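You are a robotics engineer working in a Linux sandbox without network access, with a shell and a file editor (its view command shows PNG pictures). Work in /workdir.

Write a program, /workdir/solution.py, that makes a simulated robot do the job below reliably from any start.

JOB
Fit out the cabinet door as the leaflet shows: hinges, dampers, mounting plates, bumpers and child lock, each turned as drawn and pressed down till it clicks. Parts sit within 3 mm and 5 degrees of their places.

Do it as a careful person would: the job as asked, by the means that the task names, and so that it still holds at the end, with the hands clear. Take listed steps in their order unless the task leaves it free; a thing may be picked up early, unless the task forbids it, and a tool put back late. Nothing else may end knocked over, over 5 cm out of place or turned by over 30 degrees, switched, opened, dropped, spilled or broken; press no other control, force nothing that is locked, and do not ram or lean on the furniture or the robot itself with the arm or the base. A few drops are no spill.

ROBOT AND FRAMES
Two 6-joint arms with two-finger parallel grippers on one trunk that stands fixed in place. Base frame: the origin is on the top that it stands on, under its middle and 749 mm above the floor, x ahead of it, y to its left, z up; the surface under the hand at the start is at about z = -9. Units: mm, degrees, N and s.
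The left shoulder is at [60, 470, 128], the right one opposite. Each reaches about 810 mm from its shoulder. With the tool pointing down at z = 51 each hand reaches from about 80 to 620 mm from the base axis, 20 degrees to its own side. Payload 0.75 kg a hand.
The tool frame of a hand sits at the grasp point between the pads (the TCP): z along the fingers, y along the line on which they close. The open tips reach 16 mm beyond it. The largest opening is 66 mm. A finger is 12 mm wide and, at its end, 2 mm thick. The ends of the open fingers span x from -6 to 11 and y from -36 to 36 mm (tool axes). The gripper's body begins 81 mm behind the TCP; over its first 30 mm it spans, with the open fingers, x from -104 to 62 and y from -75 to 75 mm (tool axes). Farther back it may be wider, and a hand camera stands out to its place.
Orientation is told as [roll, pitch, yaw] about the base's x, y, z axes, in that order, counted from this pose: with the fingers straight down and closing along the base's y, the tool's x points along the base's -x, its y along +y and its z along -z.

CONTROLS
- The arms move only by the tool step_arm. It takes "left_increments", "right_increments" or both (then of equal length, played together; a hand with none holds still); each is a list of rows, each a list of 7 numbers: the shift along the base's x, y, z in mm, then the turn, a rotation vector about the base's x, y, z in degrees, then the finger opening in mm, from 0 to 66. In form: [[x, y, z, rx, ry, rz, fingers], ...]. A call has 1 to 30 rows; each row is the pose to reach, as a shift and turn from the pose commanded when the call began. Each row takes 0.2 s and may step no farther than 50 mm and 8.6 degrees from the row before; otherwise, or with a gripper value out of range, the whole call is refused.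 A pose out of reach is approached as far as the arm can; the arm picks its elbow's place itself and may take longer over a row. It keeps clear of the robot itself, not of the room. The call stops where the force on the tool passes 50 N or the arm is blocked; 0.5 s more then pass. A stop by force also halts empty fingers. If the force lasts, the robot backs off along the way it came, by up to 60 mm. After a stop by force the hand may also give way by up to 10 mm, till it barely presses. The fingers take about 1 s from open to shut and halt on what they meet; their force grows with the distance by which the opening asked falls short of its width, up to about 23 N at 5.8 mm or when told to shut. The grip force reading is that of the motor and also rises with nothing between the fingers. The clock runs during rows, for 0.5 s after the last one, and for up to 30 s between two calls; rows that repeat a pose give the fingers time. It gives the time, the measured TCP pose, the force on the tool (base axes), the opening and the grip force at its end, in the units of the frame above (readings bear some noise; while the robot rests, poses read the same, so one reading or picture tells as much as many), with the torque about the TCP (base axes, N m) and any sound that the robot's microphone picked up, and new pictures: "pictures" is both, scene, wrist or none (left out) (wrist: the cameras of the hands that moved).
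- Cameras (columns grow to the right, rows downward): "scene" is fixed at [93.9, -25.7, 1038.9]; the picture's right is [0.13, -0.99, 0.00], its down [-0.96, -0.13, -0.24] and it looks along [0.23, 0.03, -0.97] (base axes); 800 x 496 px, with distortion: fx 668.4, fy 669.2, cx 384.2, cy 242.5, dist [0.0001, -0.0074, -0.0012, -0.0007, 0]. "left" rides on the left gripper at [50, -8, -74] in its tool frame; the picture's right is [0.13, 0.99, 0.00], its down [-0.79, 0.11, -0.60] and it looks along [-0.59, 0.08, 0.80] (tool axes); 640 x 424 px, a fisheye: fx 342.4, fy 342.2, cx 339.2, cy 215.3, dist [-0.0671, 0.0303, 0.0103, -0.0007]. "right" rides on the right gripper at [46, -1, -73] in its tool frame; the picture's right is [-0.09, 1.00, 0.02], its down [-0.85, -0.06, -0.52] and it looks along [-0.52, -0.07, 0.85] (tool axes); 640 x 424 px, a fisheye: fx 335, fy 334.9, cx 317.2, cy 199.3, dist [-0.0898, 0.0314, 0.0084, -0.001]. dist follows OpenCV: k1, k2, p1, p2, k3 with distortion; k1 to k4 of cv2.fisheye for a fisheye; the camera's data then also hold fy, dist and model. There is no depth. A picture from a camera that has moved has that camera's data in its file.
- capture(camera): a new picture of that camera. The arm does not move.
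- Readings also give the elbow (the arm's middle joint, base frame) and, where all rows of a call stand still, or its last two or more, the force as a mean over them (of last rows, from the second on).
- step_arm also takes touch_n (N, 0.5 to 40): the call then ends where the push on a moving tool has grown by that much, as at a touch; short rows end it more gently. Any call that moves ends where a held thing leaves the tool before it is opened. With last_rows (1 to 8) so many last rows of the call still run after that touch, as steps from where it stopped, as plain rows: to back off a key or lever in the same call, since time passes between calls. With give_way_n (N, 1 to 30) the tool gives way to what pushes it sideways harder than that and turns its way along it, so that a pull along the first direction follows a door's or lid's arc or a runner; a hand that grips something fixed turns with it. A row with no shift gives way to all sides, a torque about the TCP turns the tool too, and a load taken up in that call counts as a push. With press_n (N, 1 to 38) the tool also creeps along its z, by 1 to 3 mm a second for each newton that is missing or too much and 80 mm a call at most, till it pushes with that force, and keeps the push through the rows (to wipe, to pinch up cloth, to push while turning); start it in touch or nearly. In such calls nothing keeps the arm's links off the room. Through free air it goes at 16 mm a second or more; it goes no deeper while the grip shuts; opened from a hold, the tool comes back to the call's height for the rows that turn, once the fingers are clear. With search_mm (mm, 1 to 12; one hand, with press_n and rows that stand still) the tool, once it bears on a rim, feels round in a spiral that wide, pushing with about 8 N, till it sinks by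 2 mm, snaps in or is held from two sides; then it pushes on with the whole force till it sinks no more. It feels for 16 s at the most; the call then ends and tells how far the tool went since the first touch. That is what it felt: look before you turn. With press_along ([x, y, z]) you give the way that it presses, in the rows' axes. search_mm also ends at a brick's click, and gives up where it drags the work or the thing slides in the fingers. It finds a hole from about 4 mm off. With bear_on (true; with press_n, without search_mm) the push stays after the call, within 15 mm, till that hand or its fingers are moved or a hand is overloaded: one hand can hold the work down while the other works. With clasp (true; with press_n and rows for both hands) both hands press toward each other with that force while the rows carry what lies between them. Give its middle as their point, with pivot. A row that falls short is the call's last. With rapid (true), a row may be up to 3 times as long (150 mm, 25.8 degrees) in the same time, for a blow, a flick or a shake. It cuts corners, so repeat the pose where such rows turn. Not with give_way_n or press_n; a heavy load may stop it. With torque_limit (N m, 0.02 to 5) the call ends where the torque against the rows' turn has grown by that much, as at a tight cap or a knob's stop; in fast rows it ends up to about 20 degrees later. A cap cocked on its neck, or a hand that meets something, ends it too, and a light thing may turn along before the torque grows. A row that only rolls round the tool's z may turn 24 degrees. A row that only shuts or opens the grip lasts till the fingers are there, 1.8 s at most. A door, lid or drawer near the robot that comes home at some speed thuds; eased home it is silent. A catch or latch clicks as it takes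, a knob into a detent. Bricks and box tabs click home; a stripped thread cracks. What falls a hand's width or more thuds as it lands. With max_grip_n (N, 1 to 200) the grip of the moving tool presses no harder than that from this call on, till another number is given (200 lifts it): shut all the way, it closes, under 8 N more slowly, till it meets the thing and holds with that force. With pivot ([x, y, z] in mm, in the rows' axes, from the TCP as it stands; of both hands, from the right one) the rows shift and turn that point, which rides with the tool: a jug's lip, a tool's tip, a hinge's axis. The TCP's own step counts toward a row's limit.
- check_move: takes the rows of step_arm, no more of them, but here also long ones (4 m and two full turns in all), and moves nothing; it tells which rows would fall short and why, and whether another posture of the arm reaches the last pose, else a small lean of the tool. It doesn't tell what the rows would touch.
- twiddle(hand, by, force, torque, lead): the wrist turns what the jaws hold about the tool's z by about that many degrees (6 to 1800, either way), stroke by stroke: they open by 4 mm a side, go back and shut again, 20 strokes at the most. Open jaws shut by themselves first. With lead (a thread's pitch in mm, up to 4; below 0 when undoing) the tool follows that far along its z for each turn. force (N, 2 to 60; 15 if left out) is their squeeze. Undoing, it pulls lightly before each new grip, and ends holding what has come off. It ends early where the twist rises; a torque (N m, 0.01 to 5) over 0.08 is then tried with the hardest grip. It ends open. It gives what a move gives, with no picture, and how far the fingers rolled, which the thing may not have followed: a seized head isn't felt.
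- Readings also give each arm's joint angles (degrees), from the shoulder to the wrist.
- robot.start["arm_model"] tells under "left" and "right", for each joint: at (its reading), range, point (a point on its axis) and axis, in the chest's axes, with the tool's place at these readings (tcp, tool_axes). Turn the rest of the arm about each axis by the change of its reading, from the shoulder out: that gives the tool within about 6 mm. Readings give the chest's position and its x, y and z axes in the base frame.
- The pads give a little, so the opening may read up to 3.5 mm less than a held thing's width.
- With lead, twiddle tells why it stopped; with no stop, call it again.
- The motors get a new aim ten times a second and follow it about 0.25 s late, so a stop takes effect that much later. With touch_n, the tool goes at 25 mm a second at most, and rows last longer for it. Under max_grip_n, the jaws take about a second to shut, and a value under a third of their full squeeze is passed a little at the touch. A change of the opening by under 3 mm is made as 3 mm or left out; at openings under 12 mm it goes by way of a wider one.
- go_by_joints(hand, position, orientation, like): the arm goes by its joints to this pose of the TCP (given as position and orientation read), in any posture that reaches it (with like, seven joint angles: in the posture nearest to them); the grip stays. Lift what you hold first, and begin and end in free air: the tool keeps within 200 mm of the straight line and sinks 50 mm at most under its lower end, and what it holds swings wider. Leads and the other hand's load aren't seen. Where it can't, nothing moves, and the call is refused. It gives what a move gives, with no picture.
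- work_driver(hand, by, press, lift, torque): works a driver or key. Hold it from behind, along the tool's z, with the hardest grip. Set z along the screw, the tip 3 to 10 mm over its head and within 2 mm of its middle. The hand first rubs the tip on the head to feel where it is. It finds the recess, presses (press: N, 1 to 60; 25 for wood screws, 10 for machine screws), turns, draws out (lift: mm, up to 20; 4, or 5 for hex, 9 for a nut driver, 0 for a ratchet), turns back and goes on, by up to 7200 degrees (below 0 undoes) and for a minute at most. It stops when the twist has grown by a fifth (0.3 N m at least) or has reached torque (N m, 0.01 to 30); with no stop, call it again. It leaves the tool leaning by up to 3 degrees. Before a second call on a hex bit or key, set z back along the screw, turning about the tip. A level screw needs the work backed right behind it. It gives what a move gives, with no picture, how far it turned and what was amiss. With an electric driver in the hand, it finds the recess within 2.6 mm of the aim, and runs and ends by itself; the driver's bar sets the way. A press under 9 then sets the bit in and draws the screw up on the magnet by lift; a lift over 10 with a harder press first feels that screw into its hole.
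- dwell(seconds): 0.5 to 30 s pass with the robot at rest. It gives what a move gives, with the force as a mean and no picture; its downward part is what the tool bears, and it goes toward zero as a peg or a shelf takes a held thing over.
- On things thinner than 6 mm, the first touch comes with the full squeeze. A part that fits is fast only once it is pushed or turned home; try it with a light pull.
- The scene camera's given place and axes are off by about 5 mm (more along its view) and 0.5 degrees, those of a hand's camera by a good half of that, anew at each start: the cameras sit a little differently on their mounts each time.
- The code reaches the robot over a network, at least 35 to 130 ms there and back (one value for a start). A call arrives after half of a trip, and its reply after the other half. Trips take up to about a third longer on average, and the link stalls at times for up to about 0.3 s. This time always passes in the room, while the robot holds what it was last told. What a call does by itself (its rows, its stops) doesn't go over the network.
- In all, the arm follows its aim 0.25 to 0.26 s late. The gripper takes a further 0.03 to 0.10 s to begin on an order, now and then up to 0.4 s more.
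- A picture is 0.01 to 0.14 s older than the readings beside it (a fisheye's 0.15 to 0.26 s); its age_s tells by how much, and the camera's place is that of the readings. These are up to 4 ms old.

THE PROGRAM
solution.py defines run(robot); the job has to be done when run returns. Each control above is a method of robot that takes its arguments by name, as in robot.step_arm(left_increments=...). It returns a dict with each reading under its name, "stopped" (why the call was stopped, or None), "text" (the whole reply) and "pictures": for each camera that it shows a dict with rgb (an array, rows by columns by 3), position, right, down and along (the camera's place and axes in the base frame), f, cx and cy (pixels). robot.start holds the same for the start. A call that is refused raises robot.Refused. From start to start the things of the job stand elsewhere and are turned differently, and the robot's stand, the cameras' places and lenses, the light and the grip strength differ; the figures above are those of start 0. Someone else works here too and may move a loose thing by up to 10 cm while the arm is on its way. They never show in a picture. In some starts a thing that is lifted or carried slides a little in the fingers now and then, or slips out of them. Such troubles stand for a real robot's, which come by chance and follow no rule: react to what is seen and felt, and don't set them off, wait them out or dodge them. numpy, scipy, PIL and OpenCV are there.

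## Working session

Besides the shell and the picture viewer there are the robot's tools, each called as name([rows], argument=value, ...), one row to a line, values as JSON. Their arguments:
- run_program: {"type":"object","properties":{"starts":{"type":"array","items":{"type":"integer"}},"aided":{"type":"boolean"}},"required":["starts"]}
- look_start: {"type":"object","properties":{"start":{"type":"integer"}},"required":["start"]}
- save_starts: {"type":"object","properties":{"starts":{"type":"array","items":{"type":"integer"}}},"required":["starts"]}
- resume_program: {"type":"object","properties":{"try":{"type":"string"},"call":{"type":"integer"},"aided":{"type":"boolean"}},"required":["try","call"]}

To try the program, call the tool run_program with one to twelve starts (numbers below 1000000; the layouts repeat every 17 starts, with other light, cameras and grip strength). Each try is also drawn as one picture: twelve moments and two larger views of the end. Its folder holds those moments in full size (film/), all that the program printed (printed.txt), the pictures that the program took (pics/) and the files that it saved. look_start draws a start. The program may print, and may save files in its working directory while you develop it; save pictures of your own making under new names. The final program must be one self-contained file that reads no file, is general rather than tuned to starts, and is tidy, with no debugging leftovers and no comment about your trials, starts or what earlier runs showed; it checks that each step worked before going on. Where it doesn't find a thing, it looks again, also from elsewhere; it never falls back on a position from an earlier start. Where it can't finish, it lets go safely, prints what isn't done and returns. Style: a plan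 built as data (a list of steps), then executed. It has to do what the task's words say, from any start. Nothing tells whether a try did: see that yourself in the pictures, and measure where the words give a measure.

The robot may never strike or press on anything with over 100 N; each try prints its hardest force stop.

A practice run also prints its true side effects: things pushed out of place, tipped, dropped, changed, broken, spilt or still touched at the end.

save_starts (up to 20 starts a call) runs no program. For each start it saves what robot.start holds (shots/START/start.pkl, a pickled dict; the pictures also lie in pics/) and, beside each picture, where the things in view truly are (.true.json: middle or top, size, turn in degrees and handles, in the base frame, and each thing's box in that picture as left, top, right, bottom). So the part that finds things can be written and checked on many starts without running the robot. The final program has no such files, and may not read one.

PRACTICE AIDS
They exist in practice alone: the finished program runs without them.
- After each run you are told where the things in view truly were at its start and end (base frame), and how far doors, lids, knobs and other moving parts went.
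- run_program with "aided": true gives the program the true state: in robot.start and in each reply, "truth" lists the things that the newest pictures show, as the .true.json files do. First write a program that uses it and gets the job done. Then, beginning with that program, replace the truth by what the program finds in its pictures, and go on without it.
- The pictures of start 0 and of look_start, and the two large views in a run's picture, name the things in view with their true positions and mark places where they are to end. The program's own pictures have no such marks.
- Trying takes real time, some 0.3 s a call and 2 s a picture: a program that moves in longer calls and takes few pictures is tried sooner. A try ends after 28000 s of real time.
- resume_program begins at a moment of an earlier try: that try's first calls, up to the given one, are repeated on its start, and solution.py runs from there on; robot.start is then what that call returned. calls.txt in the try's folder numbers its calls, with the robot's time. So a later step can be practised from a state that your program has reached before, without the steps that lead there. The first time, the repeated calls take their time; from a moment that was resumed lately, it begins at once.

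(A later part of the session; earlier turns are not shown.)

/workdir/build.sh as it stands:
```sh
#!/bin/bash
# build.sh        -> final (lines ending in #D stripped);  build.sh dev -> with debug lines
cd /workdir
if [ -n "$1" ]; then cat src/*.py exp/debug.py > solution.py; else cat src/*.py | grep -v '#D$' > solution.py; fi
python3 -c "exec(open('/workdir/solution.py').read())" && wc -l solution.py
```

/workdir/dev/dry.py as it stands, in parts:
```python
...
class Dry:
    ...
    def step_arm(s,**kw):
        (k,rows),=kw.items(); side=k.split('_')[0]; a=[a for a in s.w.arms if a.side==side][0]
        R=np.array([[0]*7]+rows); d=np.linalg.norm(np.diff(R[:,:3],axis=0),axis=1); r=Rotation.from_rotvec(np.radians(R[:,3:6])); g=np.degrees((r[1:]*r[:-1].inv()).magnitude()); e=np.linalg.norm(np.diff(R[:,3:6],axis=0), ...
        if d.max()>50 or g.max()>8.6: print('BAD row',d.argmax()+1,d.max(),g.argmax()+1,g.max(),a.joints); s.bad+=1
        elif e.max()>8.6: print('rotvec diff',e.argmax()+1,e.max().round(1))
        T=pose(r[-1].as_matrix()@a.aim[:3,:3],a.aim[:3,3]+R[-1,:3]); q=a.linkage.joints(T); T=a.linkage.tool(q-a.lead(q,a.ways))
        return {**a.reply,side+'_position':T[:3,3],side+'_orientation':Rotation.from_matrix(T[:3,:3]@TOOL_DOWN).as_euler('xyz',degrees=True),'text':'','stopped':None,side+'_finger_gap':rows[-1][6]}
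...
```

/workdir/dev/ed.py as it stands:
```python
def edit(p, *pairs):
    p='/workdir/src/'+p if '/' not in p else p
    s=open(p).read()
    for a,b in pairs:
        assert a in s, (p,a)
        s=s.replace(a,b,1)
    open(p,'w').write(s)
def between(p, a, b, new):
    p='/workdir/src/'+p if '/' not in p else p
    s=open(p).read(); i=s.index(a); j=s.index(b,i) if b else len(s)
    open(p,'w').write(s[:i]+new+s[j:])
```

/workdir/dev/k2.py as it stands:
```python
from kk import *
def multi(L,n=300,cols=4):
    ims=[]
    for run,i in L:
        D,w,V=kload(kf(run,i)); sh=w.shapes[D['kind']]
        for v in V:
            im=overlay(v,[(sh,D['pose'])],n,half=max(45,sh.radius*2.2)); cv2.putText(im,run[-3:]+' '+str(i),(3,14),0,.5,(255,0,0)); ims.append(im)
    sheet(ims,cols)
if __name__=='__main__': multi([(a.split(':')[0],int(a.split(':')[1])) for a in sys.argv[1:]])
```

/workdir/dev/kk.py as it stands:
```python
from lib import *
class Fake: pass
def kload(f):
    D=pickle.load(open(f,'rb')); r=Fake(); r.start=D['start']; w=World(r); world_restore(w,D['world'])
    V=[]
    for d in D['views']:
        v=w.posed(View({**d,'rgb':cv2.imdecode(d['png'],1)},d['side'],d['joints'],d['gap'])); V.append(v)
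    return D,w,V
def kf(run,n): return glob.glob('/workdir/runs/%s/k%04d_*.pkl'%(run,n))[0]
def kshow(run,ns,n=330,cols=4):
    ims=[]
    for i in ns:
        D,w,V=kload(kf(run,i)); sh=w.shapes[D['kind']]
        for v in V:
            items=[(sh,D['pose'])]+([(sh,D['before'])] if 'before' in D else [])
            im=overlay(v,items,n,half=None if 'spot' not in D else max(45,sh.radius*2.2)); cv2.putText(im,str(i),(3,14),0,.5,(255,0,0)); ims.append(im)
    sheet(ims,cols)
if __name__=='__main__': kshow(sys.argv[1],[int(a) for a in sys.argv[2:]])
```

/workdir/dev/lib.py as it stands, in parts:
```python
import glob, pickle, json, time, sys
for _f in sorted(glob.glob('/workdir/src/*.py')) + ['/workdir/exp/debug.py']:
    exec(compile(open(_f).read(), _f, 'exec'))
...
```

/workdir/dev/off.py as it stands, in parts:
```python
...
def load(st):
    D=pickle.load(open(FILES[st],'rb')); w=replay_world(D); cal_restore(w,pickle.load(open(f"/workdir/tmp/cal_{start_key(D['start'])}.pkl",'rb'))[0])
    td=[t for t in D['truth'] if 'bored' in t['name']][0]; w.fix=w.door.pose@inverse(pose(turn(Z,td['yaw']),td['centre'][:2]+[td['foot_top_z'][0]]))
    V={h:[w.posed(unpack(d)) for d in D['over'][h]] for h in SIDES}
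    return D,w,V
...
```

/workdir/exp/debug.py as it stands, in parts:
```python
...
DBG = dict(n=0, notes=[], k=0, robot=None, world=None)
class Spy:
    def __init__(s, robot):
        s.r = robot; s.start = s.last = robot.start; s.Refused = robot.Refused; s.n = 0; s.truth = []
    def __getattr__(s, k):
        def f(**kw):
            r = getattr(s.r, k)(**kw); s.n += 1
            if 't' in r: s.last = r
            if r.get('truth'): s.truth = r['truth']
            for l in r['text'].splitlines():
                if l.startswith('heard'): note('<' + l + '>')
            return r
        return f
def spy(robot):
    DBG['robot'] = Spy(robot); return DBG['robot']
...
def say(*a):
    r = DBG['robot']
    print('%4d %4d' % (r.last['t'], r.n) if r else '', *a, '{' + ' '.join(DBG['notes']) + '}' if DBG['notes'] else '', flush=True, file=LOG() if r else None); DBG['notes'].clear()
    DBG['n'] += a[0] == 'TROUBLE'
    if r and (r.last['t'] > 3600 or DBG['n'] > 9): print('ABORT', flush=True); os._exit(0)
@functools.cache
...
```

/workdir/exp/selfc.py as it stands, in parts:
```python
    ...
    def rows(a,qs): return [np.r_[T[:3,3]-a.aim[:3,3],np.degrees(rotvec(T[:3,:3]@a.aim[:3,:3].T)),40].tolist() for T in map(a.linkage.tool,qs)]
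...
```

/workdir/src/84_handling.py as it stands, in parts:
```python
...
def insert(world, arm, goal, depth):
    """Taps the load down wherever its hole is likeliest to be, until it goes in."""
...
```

```bash
cd /workdir && grep -H TROUBLE runs/0{19,20,21,22,23,24}_start*/log.txt | sed 's/runs\/0//; s/_start/\//; s/\/log.txt: */ /; s/TROUBLE //; s/{.*//; s/the commanded.*//; s/the //g; s/ in fingers//' | grep -v "is to be seen" | awk '{k=$1; $1="";$3=""; a[k]=a[k] ";" $0} END{for(k in a) print k, a[k]}' | sort | sed 's/  */ /g' | cut -c1-420
```

```text
19/121 ; 0 Traceback (most recent call last):; 0 Traceback (most recent call last):; 0 Traceback (most recent call last):; 0 Traceback (most recent call last):; 0 Traceback (most recent call last):; 0 Traceback (most recent call last):; 0 Traceback (most recent call last):; 0 Traceback (most recent call last):; 0 Traceback (most recent call last):; 0 Traceback (most recent call last):
19/122 ; 476 hinge sits askew
19/127 ; 410 hinge sits askew; 481 hinge sits askew; 1793 bumper has slid; 1803 bumper has slid; 2022 lock has slid; 2023 lock has slid; 2035 lock has slid
19/131 ; 864 damper does not go in
19/134 ; 395 left arm stopped: stopped in row 8 (left hand): held thing left tool;; 399 hinge has slipped out of left hand; 1313 fingers missed damper; 1404 Traceback (most recent call last):; 1404 Traceback (most recent call last):; 1404 Traceback (most recent call last):; 1404 Traceback (most recent call last):; 1404 Traceback (most recent call last):; 1404 Traceback (most recent call last):; 1404 Traceback (most r
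19/135 ; 556 hinge is not where it was; 643 hinge does not meet rim of its hole; 644 hinge has slid; 780 hinge does not meet rim of its hole; 782 hinge sits askew; 878 hinge does not meet rim of its hole; 879 hinge sits askew; 972 hinge does not meet rim of its hole; 973 hinge sits askew; 981 hinge has slid
19/137 ; 516 damper has been moved; 536 damper is not where it was; 698 damper does not go in; 1107 damper does not meet rim of its hole; 1108 damper sits askew; 1114 door has been moved; 1270 damper is not where it was; 1513 damper does not meet rim of its hole; 1519 door has been moved; 1615 damper sits askew
21/133 ; 1105 plate is not where it was; 1954 bumper has been moved; 1974 bumper is not where it was
21/139 ; 714 hinge is not where it was
21/148 ; 578 hinge does not click; 868 damper has slid; 1444 bumper has slid; 1445 bumper has slid
21/154 ; 1071 plate is not where it was
23/153 ; 1113 left arm stopped: stopped in row 13 (left hand): held thing left tool;; 1117 plate has slipped out of left hand; 1424 plate has slid; 1429 plate has slipped out of right hand; 1602 fingers missed plate; 2524 plate has slid; 2525 there is no place for plate; 2528 there is no place for plate; 2530 there is no place for plate; 2532 there is no place for plate
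23/156 ; 961 damper has slid; 972 damper has slid; 981 damper has slid; 1857 bumper has been moved; 1880 bumper is not where it was
23/158 ; 1314 plate does not go in; 1747 bumper is not where it was
23/159 ; 442 left board has been moved
23/162 ; 1279 plate has slid
23/163 ; 76 right arm has no free way; 154 right arm has no free way; 232 right arm has no free way; 312 right arm has no free way; 391 right arm has no free way; 470 right arm has no free way; 545 right arm has no free way; 622 right arm has no free way; 698 right arm has no free way; 774 right arm has no free way
23/166 ; 462 hinge has slid
24/170 ; 488 hinge has slid; 1168 left arm stopped: stopped in row 6 (left hand): held thing left tool;; 1172 plate has slipped out of left hand
24/171 ; 513 hinge has slid; 863 damper is not where it was; 1745 bumper does not go in; 1746 bumper has slid; 1752 right arm stopped: stopped in row 5 (right hand): held thing left tool;; 1755 right arm stopped: it does not get where it should; 1757 right arm stopped: it does not get where it should; 1760 right arm stopped: it does not get where it should; 1762 right arm stopped: it does not get where it should; 176
24/178 ; 1224 plate is not where it was; 1913 fingers missed bumper; 1980 fingers missed bumper
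24/179 ; 597 left arm stopped: it does not get where it should; 1320 plate has slid
24/186 ; 438 hinge has slid; 1556 bumper does not go in; 2559 lock has slid; 2561 lock has slid
24/187 ; 346 hinge has slid; 471 hinge has slid
24/197 ; 1289 plate does not meet rim of its hole; 1521 fingers missed bumper; 1757 bumper is not where it wasgrep: runs/020_start*/log.txt: No such file or directory
grep: runs/022_start*/log.txt: No such file or directory
```

```bash
cd /workdir && python3 - <<'EOF'
import sys; sys.path.insert(0,'dev')
from ed import *
edit('/workdir/exp/debug.py',
("""        def f(**kw):
""","""        def f(**kw):
            if k == 'step_arm' and DROP and DBG['world']:
                (key, rows), = kw.items(); arm = [a for a in DBG['world'].arms if a.side in key][0]
                if arm.load and not arm.halted and len(rows) >= 10 and np.linalg.norm(rows[-1][:2]) > 80 and DBG.setdefault('drops', []).count(arm.load.kind) < 1 and RNG.random() < .45:
                    DBG['drops'].append(arm.load.kind); n = RNG.integers(4, len(rows) - 1)
                    s.r.step_arm(**{key: rows[:n - 1] + [r[:6] + [min(arm.gap + 14, 66)] for r in rows[n - 1:n + 2]]})
                    s.last = r = s.r.step_arm(**{key: [[0] * 7] * 3}); s.n += 2
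                    return {**r, 'stopped': 'TEST DROP'}
"""),
("class Spy:","DROP = os.path.exists('/workdir/tmp/DROP'); RNG = np.random.default_rng()\nclass Spy:"),
("r.last['t'] > 3600 or DBG['n'] > 9","r.last['t'] > (6500 if DROP else 4200) or DBG['n'] > (24 if DROP else 11)"))
EOF
touch tmp/DROP; ./build.sh dev
```

```text
2395 solution.py
```

run_program(starts=[195,214,188,204,190,193,199,201], aided=true)

```text
start 195: the program ran to its end; ended at 3372 s after 2377 calls; force stops 0; side effects: none; picture: runs/025_start195/film.png
truly, at the start (base frame, mm): bored cabinet door middle [377.0, 76.0, 4.0], turned -179.0 degrees; cup hinge middle [396.0, 374.0, 48.0], turned -89.0 degrees; cup hinge middle [417.0, -232.0, 48.0], turned -96.0 degrees; hinge damper middle [463.0, 349.0, 5.0], turned -2.0 degrees; hinge damper middle [313.0, -376.0, 3.0], turned 169.0 degrees; mounting plate middle [349.0, 409.0, 46.0], turned 72.0 degrees; mounting plate middle [360.0, -245.0, 46.0], turned 69.0 degrees; door bumper middle [361.0, 220.0, 1.0], turned 74.0 degrees; door bumper middle [346.0, -172.0, 16.0], turned -170.0 degrees; child lock middle [286.0, -337.0, 7.0], turned -130.0 degrees; first hinge board middle [325.0, 373.0, 12.0], turned -89.0 degrees; second hinge board middle [347.0, -224.0, 12.0], turned -96.0 degrees
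truly, at the end (base frame, mm): bored cabinet door middle [377.0, 78.0, 4.0], turned -179.0 degrees; cup hinge middle [283.0, -22.0, 45.0], turned -180.0 degrees; cup hinge middle [473.0, -20.0, 45.0], turned -179.0 degrees; hinge damper middle [473.0, -9.0, 24.0], turned -179.0 degrees; hinge damper middle [283.0, -11.0, 24.0], turned -179.0 degrees; mounting plate middle [474.0, -47.0, 66.0], turned -179.0 degrees; mounting plate middle [283.0, -49.0, 66.0], turned -179.0 degrees; door bumper middle [236.0, 180.0, 16.0], turned 147.0 degrees; door bumper middle [516.0, 184.0, 16.0], turned 61.0 degrees; child lock middle [376.0, 168.0, 31.0], turned -179.0 degrees; first hinge board middle [325.0, 373.0, 12.0], turned -89.0 degrees; second hinge board middle [347.0, -224.0, 12.0], turned -96.0 degrees
find the door and its parts: the right board has been moved
fit the second hinge: the left arm stopped: TEST DROP
fit the second hinge: the hinge has slipped out of the left hand
fit the first damper: the right arm stopped: TEST DROP
fit the first damper: the damper has slipped out of the right hand
fit the first mounting plate: the right arm stopped: TEST DROP
fit the first mounting plate: the plate has slipped out of the right hand
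fit the first bumper: the bumper has slid in the fingers
fit the second bumper: the left arm stopped: TEST DROP
fit the second bumper: the bumper has slipped out of the left hand
fit the child lock: the right arm stopped: TEST DROP
fit the child lock: the lock has slipped out of the right hand
The door is fitted out.

start 214: the program ran to its end; ended at 3102 s after 2192 calls; force stops 0; side effects: none; picture: runs/025_start214/film.png
truly, at the start (base frame, mm): bored cabinet door middle [194.0, 27.0, 9.0], turned -98.0 degrees; cup hinge middle [350.0, 311.0, 48.0], turned -94.0 degrees; cup hinge middle [315.0, -230.0, 48.0], turned -92.0 degrees; hinge damper middle [400.0, 224.0, 9.0], turned -22.0 degrees; hinge damper middle [188.0, -331.0, 9.0], turned 171.0 degrees; mounting plate middle [296.0, 335.0, 47.0], turned 74.0 degrees; mounting plate middle [245.0, -288.0, 47.0], turned 104.0 degrees; door bumper middle [244.0, 412.0, 6.0], turned -14.0 degrees; door bumper middle [371.0, -283.0, 6.0], turned 24.0 degrees; child lock middle [179.0, -264.0, 36.0], turned -92.0 degrees; first hinge board middle [286.0, 314.0, 16.0], turned -93.0 degrees; second hinge board middle [252.0, -228.0, 16.0], turned -92.0 degrees
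truly, at the end (base frame, mm): bored cabinet door middle [194.0, 27.0, 9.0], turned -98.0 degrees; cup hinge middle [293.0, 100.0, 45.0], turned -97.0 degrees; cup hinge middle [271.0, -69.0, 45.0], turned -98.0 degrees; hinge damper middle [283.0, 102.0, 26.0], turned -97.0 degrees; hinge damper middle [261.0, -68.0, 26.0], turned -97.0 degrees; mounting plate middle [317.0, 97.0, 65.0], turned -98.0 degrees; mounting plate middle [294.0, -72.0, 65.0], turned -98.0 degrees; door bumper middle [118.0, 164.0, 20.0], turned -175.0 degrees; door bumper middle [85.0, -85.0, 20.0], turned 66.0 degrees; child lock middle [114.0, 38.0, 33.0], turned -97.0 degrees; first hinge board middle [286.0, 314.0, 16.0], turned -93.0 degrees; second hinge board middle [251.0, -229.0, 16.0], turned -92.0 degrees
fit the second hinge: the right arm stopped: TEST DROP
fit the second hinge: the hinge has slipped out of the right hand
fit the second hinge: the right arm stopped: stopped in row 5 (right hand): the held thing left the tool; the commanded pose is now the measured one
fit the second hinge: the hinge has slipped out of the right hand
fit the first damper: the left arm stopped: TEST DROP
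fit the first damper: the damper has slipped out of the left hand
fit the first bumper: the left arm stopped: TEST DROP
fit the first bumper: the bumper has slipped out of the left hand
fit the child lock: the right arm stopped: TEST DROP
fit the child lock: the lock has slipped out of the right hand
fit the child lock: the lock has slid in the fingers
fit the child lock: the left arm has no free way
fit the child lock: the lock does not go in
The door is fitted out.

start 188: the program ran to its end; ended at 3138 s after 2200 calls; force stops 0; side effects: none; picture: runs/025_start188/film.png
truly, at the start (base frame, mm): bored cabinet door middle [333.0, 44.0, 3.0], turned 173.0 degrees; cup hinge middle [366.0, 329.0, 42.0], turned -98.0 degrees; cup hinge middle [374.0, -216.0, 42.0], turned -103.0 degrees; hinge damper middle [421.0, 306.0, 3.0], turned -108.0 degrees; hinge damper middle [318.0, -155.0, 21.0], turned -130.0 degrees; mounting plate middle [321.0, 375.0, 41.0], turned 80.0 degrees; mounting plate middle [304.0, -220.0, 41.0], turned 84.0 degrees; door bumper middle [277.0, 445.0, 1.0], turned 74.0 degrees; door bumper middle [416.0, -93.0, 0.0], turned 127.0 degrees; child lock middle [173.0, -231.0, 6.0], turned 49.0 degrees; door leaflet middle [605.0, 39.0, 123.0], turned -93.0 degrees; second hinge board middle [313.0, -202.0, 10.0], turned -103.0 degrees; first hinge board middle [303.0, 338.0, 10.0], turned -98.0 degrees
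truly, at the end (base frame, mm): bored cabinet door middle [334.0, 38.0, 3.0], turned 172.0 degrees; cup hinge middle [406.0, -61.0, 39.0], turned 172.0 degrees; cup hinge middle [238.0, -38.0, 39.0], turned 172.0 degrees; hinge damper middle [239.0, -28.0, 20.0], turned 172.0 degrees; hinge damper middle [407.0, -51.0, 20.0], turned 172.0 degrees; mounting plate middle [234.0, -61.0, 59.0], turned 172.0 degrees; mounting plate middle [402.0, -85.0, 59.0], turned 172.0 degrees; door bumper middle [470.0, 113.0, 14.0], turned 143.0 degrees; door bumper middle [224.0, 147.0, 14.0], turned 172.0 degrees; child lock middle [345.0, 118.0, 27.0], turned 171.0 degrees; first hinge board middle [303.0, 338.0, 10.0], turned -98.0 degrees; second hinge board middle [312.0, -202.0, 10.0], turned -103.0 degrees
fit the first hinge: the right arm stopped: TEST DROP
fit the first hinge: the hinge has slipped out of the right hand
fit the first hinge: the left arm stopped: it does not get where it should
fit the second mounting plate: the left arm stopped: TEST DROP
fit the second mounting plate: the plate has slipped out of the left hand
fit the first bumper: the right arm stopped: stopped in row 2 (right hand): the held thing left the tool; the commanded pose is now the measured one
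fit the first bumper: the right arm stopped: TEST DROP
fit the first bumper: the bumper has slipped out of the right hand
fit the first bumper: the left arm stopped: stopped in row 3 (left hand): the held thing left the tool; the commanded pose is now the measured one
fit the child lock: the right arm stopped: it does not get where it should
The door is fitted out.

start 204: the program ran to its end; ended at 2829 s after 1997 calls; force stops 0; side effects: none; picture: runs/025_start204/film.png
truly, at the start (base frame, mm): bored cabinet door middle [350.0, 55.0, 2.0], turned -88.0 degrees; cup hinge middle [399.0, 335.0, 45.0], turned -104.0 degrees; cup hinge middle [445.0, -240.0, 45.0], turned -90.0 degrees; hinge damper middle [331.0, 238.0, 0.0], turned 175.0 degrees; hinge damper middle [425.0, -127.0, 0.0], turned -57.0 degrees; mounting plate middle [348.0, 369.0, 43.0], turned 58.0 degrees; mounting plate middle [383.0, -257.0, 43.0], turned 88.0 degrees; door bumper middle [317.0, 461.0, -2.0], turned 54.0 degrees; door bumper middle [331.0, -342.0, -2.0], turned -40.0 degrees; child lock middle [187.0, -246.0, 5.0], turned -86.0 degrees; second hinge board middle [375.0, -239.0, 10.0], turned -90.0 degrees; first hinge board middle [331.0, 351.0, 10.0], turned -104.0 degrees
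truly, at the end (base frame, mm): bored cabinet door middle [349.0, 55.0, 2.0], turned -87.0 degrees; cup hinge middle [443.0, 154.0, 42.0], turned -87.0 degrees; cup hinge middle [452.0, -34.0, 42.0], turned -87.0 degrees; hinge damper middle [432.0, 153.0, 21.0], turned -88.0 degrees; hinge damper middle [441.0, -34.0, 21.0], turned -87.0 degrees; mounting plate middle [469.0, 155.0, 63.0], turned -87.0 degrees; mounting plate middle [478.0, -33.0, 63.0], turned -87.0 degrees; door bumper middle [241.0, 188.0, 14.0], turned -126.0 degrees; door bumper middle [254.0, -87.0, 14.0], turned -62.0 degrees; child lock middle [261.0, 51.0, 29.0], turned -87.0 degrees; first hinge board middle [331.0, 351.0, 10.0], turned -103.0 degrees; second hinge board middle [375.0, -239.0, 10.0], turned -90.0 degrees
fit the second hinge: the right arm stopped: TEST DROP
fit the second hinge: the hinge has slipped out of the right hand
fit the second damper: the right arm stopped: TEST DROP
fit the second damper: the damper has slipped out of the right hand
fit the first mounting plate: the plate has slid in the fingers
fit the second mounting plate: the right arm stopped: TEST DROP
fit the second mounting plate: the plate has slipped out of the right hand
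fit the second mounting plate: the plate has slid in the fingers
fit the second mounting plate: the plate has slid in the fingers
fit the second bumper: the right arm stopped: TEST DROP
fit the second bumper: the bumper has slipped out of the right hand
fit the child lock: the right arm stopped: TEST DROP
fit the child lock: the lock has slipped out of the right hand
The door is fitted out.

start 190: the program ran to its end; ended at 2696 s after 1916 calls; force stops 0; side effects: none; picture: runs/025_start190/film.png
truly, at the start (base frame, mm): bored cabinet door middle [313.0, 44.0, 4.0], turned -3.0 degrees; cup hinge middle [387.0, 293.0, 46.0], turned -103.0 degrees; cup hinge middle [357.0, -221.0, 46.0], turned -82.0 degrees; hinge damper middle [247.0, 216.0, 6.0], turned 132.0 degrees; hinge damper middle [223.0, -370.0, 3.0], turned -83.0 degrees; mounting plate middle [348.0, 340.0, 44.0], turned 51.0 degrees; mounting plate middle [307.0, -258.0, 44.0], turned 108.0 degrees; door bumper middle [236.0, 276.0, 18.0], turned -75.0 degrees; door bumper middle [216.0, -136.0, 1.0], turned -166.0 degrees; child lock middle [172.0, -379.0, 7.0], turned 172.0 degrees; first hinge board middle [322.0, 308.0, 12.0], turned -103.0 degrees; second hinge board middle [290.0, -228.0, 12.0], turned -84.0 degrees
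truly, at the end (base frame, mm): bored cabinet door middle [313.0, 44.0, 4.0], turned -4.0 degrees; cup hinge middle [409.0, 133.0, 43.0], turned -4.0 degrees; cup hinge middle [228.0, 144.0, 43.0], turned -4.0 degrees; hinge damper middle [227.0, 133.0, 23.0], turned -4.0 degrees; hinge damper middle [409.0, 122.0, 23.0], turned -4.0 degrees; mounting plate middle [411.0, 158.0, 63.0], turned -3.0 degrees; mounting plate middle [229.0, 170.0, 63.0], turned -3.0 degrees; door bumper middle [173.0, -47.0, 15.0], turned -51.0 degrees; door bumper middle [440.0, -63.0, 15.0], turned -89.0 degrees; child lock middle [307.0, -42.0, 30.0], turned -3.0 degrees; first hinge board middle [321.0, 308.0, 12.0], turned -103.0 degrees; second hinge board middle [290.0, -228.0, 12.0], turned -84.0 degrees
fit the first hinge: the right arm stopped: TEST DROP
fit the first hinge: the hinge has slipped out of the right hand
fit the second hinge: the hinge has slid in the fingers
fit the first damper: the right arm stopped: TEST DROP
fit the first damper: the damper has slipped out of the right hand
fit the first damper: the damper does not go in
fit the second mounting plate: the plate has slid in the fingers
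fit the second mounting plate: the plate does not go in
fit the second mounting plate: the plate does not go in
fit the second mounting plate: the plate has slid in the fingers
fit the first bumper: the bumper has slid in the fingers
fit the child lock: the lock has slid in the fingers
The door is fitted out.

start 193: the program ran to its end; ended at 3537 s after 2494 calls; force stops 0; side effects: none; picture: runs/025_start193/film.png
truly, at the start (base frame, mm): bored cabinet door middle [350.0, 85.0, 4.0], turned -82.0 degrees; cup hinge middle [406.0, 355.0, 45.0], turned -85.0 degrees; cup hinge middle [453.0, -193.0, 45.0], turned -87.0 degrees; hinge damper middle [210.0, 280.0, 7.0], turned -70.0 degrees; hinge damper middle [252.0, -293.0, 7.0], turned -84.0 degrees; mounting plate middle [319.0, 408.0, 44.0], turned 72.0 degrees; mounting plate middle [396.0, -226.0, 44.0], turned 96.0 degrees; door bumper middle [362.0, 453.0, 0.0], turned 69.0 degrees; door bumper middle [410.0, -90.0, 0.0], turned 82.0 degrees; child lock middle [499.0, -277.0, 32.0], turned -123.0 degrees; second hinge board middle [386.0, -198.0, 11.0], turned -85.0 degrees; first hinge board middle [338.0, 350.0, 11.0], turned -85.0 degrees
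truly, at the end (base frame, mm): bored cabinet door middle [349.0, 86.0, 4.0], turned -82.0 degrees; cup hinge middle [430.0, 189.0, 42.0], turned -81.0 degrees; cup hinge middle [456.0, 10.0, 42.0], turned -81.0 degrees; hinge damper middle [419.0, 188.0, 22.0], turned -81.0 degrees; hinge damper middle [445.0, 8.0, 22.0], turned -82.0 degrees; mounting plate middle [455.0, 193.0, 63.0], turned -83.0 degrees; mounting plate middle [481.0, 14.0, 63.0], turned -80.0 degrees; door bumper middle [232.0, 203.0, 15.0], turned 44.0 degrees; door bumper middle [271.0, -60.0, 15.0], turned -44.0 degrees; child lock middle [265.0, 73.0, 30.0], turned -82.0 degrees; first hinge board middle [338.0, 350.0, 11.0], turned -85.0 degrees; second hinge board middle [386.0, -199.0, 11.0], turned -85.0 degrees
fit the first hinge: the left arm stopped: TEST DROP
fit the first hinge: the hinge has slipped out of the left hand
fit the first damper: the damper is not where it was
fit the first damper: the damper has slid in the fingers
fit the first damper: the left arm stopped: TEST DROP
fit the first damper: the damper has slipped out of the left hand
fit the first mounting plate: the left arm stopped: TEST DROP
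fit the first mounting plate: the plate has slipped out of the left hand
fit the second mounting plate: the plate has slid in the fingers
fit the first bumper: the left arm stopped: TEST DROP
fit the first bumper: the bumper has slipped out of the left hand
fit the child lock: the right arm stopped: TEST DROP
fit the child lock: the lock has slipped out of the right hand
fit the child lock: the door has been moved
The door is fitted out.

start 199: the program ran to its end; ended at 2654 s after 1856 calls; force stops 0; side effects: none; picture: runs/025_start199/film.png
truly, at the start (base frame, mm): bored cabinet door middle [403.0, 64.0, 5.0], turned -82.0 degrees; cup hinge middle [361.0, 346.0, 46.0], turned -88.0 degrees; cup hinge middle [434.0, -216.0, 46.0], turned -83.0 degrees; hinge damper middle [288.0, 293.0, 24.0], turned 111.0 degrees; hinge damper middle [519.0, -213.0, 8.0], turned 117.0 degrees; mounting plate middle [277.0, 369.0, 45.0], turned 94.0 degrees; mounting plate middle [375.0, -270.0, 45.0], turned 91.0 degrees; door bumper middle [430.0, 346.0, 1.0], turned 71.0 degrees; door bumper middle [332.0, -126.0, 1.0], turned 41.0 degrees; child lock middle [295.0, -269.0, 34.0], turned -85.0 degrees; second hinge board middle [367.0, -222.0, 12.0], turned -85.0 degrees; first hinge board middle [293.0, 344.0, 12.0], turned -88.0 degrees
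truly, at the end (base frame, mm): bored cabinet door middle [401.0, 61.0, 5.0], turned -82.0 degrees; cup hinge middle [483.0, 164.0, 43.0], turned -82.0 degrees; cup hinge middle [507.0, -17.0, 43.0], turned -83.0 degrees; hinge damper middle [472.0, 162.0, 23.0], turned -81.0 degrees; hinge damper middle [496.0, -18.0, 23.0], turned -82.0 degrees; mounting plate middle [508.0, 167.0, 64.0], turned -83.0 degrees; mounting plate middle [532.0, -13.0, 64.0], turned -83.0 degrees; door bumper middle [285.0, 180.0, 16.0], turned 54.0 degrees; door bumper middle [321.0, -85.0, 16.0], turned -28.0 degrees; child lock middle [316.0, 49.0, 31.0], turned -82.0 degrees; first hinge board middle [293.0, 344.0, 12.0], turned -88.0 degrees; second hinge board middle [367.0, -222.0, 12.0], turned -85.0 degrees
fit the first hinge: the left arm stopped: TEST DROP
fit the first hinge: the hinge has slipped out of the left hand
fit the second damper: the left arm stopped: TEST DROP
fit the second damper: the damper has slipped out of the left hand
fit the first mounting plate: the left arm stopped: TEST DROP
fit the first mounting plate: the plate has slipped out of the left hand
fit the second bumper: the bumper has slid in the fingers
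fit the second bumper: the right arm stopped: TEST DROP
fit the second bumper: the bumper has slipped out of the right hand
The door is fitted out.

start 201: the program ran to its end; ended at 2940 s after 1958 calls; force stops 0; side effects: none; picture: runs/025_start201/film.png
truly, at the start (base frame, mm): bored cabinet door middle [292.0, 43.0, 9.0], turned -10.0 degrees; cup hinge middle [442.0, 278.0, 22.0], turned -150.0 degrees; cup hinge middle [402.0, -340.0, 10.0], turned 145.0 degrees; hinge damper middle [400.0, 290.0, 28.0], turned 0.0 degrees; hinge damper middle [223.0, -97.0, 8.0], turned -148.0 degrees; mounting plate middle [300.0, 331.0, 49.0], turned 155.0 degrees; mounting plate middle [309.0, -275.0, 49.0], turned 92.0 degrees; door bumper middle [243.0, 360.0, 6.0], turned -170.0 degrees; door bumper middle [158.0, -274.0, 6.0], turned -160.0 degrees; child lock middle [140.0, -312.0, 12.0], turned -96.0 degrees; first hinge board middle [355.0, 314.0, 17.0], turned -21.0 degrees; second hinge board middle [281.0, -240.0, 17.0], turned -83.0 degrees
truly, at the end (base frame, mm): bored cabinet door middle [291.0, 44.0, 9.0], turned -10.0 degrees; cup hinge middle [218.0, 152.0, 48.0], turned -10.0 degrees; cup hinge middle [396.0, 122.0, 48.0], turned -10.0 degrees; hinge damper middle [395.0, 111.0, 28.0], turned -10.0 degrees; hinge damper middle [216.0, 142.0, 28.0], turned -10.0 degrees; mounting plate middle [222.0, 177.0, 68.0], turned -10.0 degrees; mounting plate middle [401.0, 147.0, 68.0], turned -10.0 degrees; door bumper middle [405.0, -76.0, 20.0], turned -123.0 degrees; door bumper middle [143.0, -31.0, 20.0], turned -48.0 degrees; child lock middle [277.0, -41.0, 35.0], turned -9.0 degrees; first hinge board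 middle [355.0, 314.0, 17.0], turned -21.0 degrees; second hinge board middle [281.0, -240.0, 17.0], turned -83.0 degrees
fit the first hinge: the left arm stopped: TEST DROP
fit the first hinge: the hinge has slipped out of the left hand
fit the first mounting plate: the left arm stopped: TEST DROP
fit the first mounting plate: the plate has slipped out of the left hand
The door is fitted out.
```

```bash
cd /workdir && rm -f tmp/DROP && cp -r src tmp/src_v6 && cat build.sh && wc -l src/* && ls runs | tail -12
```

```text
#!/bin/bash
# build.sh        -> final (lines ending in #D stripped);  build.sh dev -> with debug lines
cd /workdir
if [ -n "$1" ]; then cat src/*.py exp/debug.py > solution.py; else cat src/*.py | grep -v '#D$' > solution.py; fi
python3 -c "exec(open('/workdir/solution.py').read())" && wc -l solution.py
    87 src/10_geometry.py
   175 src/20_solids.py
   148 src/30_models.py
   159 src/40_vision.py
   161 src/50_kinematics.py
   161 src/60_arm.py
   207 src/70_world.py
   126 src/72_calibrate.py
   118 src/74_survey.py
   263 src/76_parts.py
   307 src/80_planner.py
   236 src/84_handling.py
   175 src/90_job.py
  2323 total
024_start180
024_start186
024_start187
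024_start197
025_start188
025_start190
025_start193
025_start195
025_start199
025_start201
025_start204
025_start214
```

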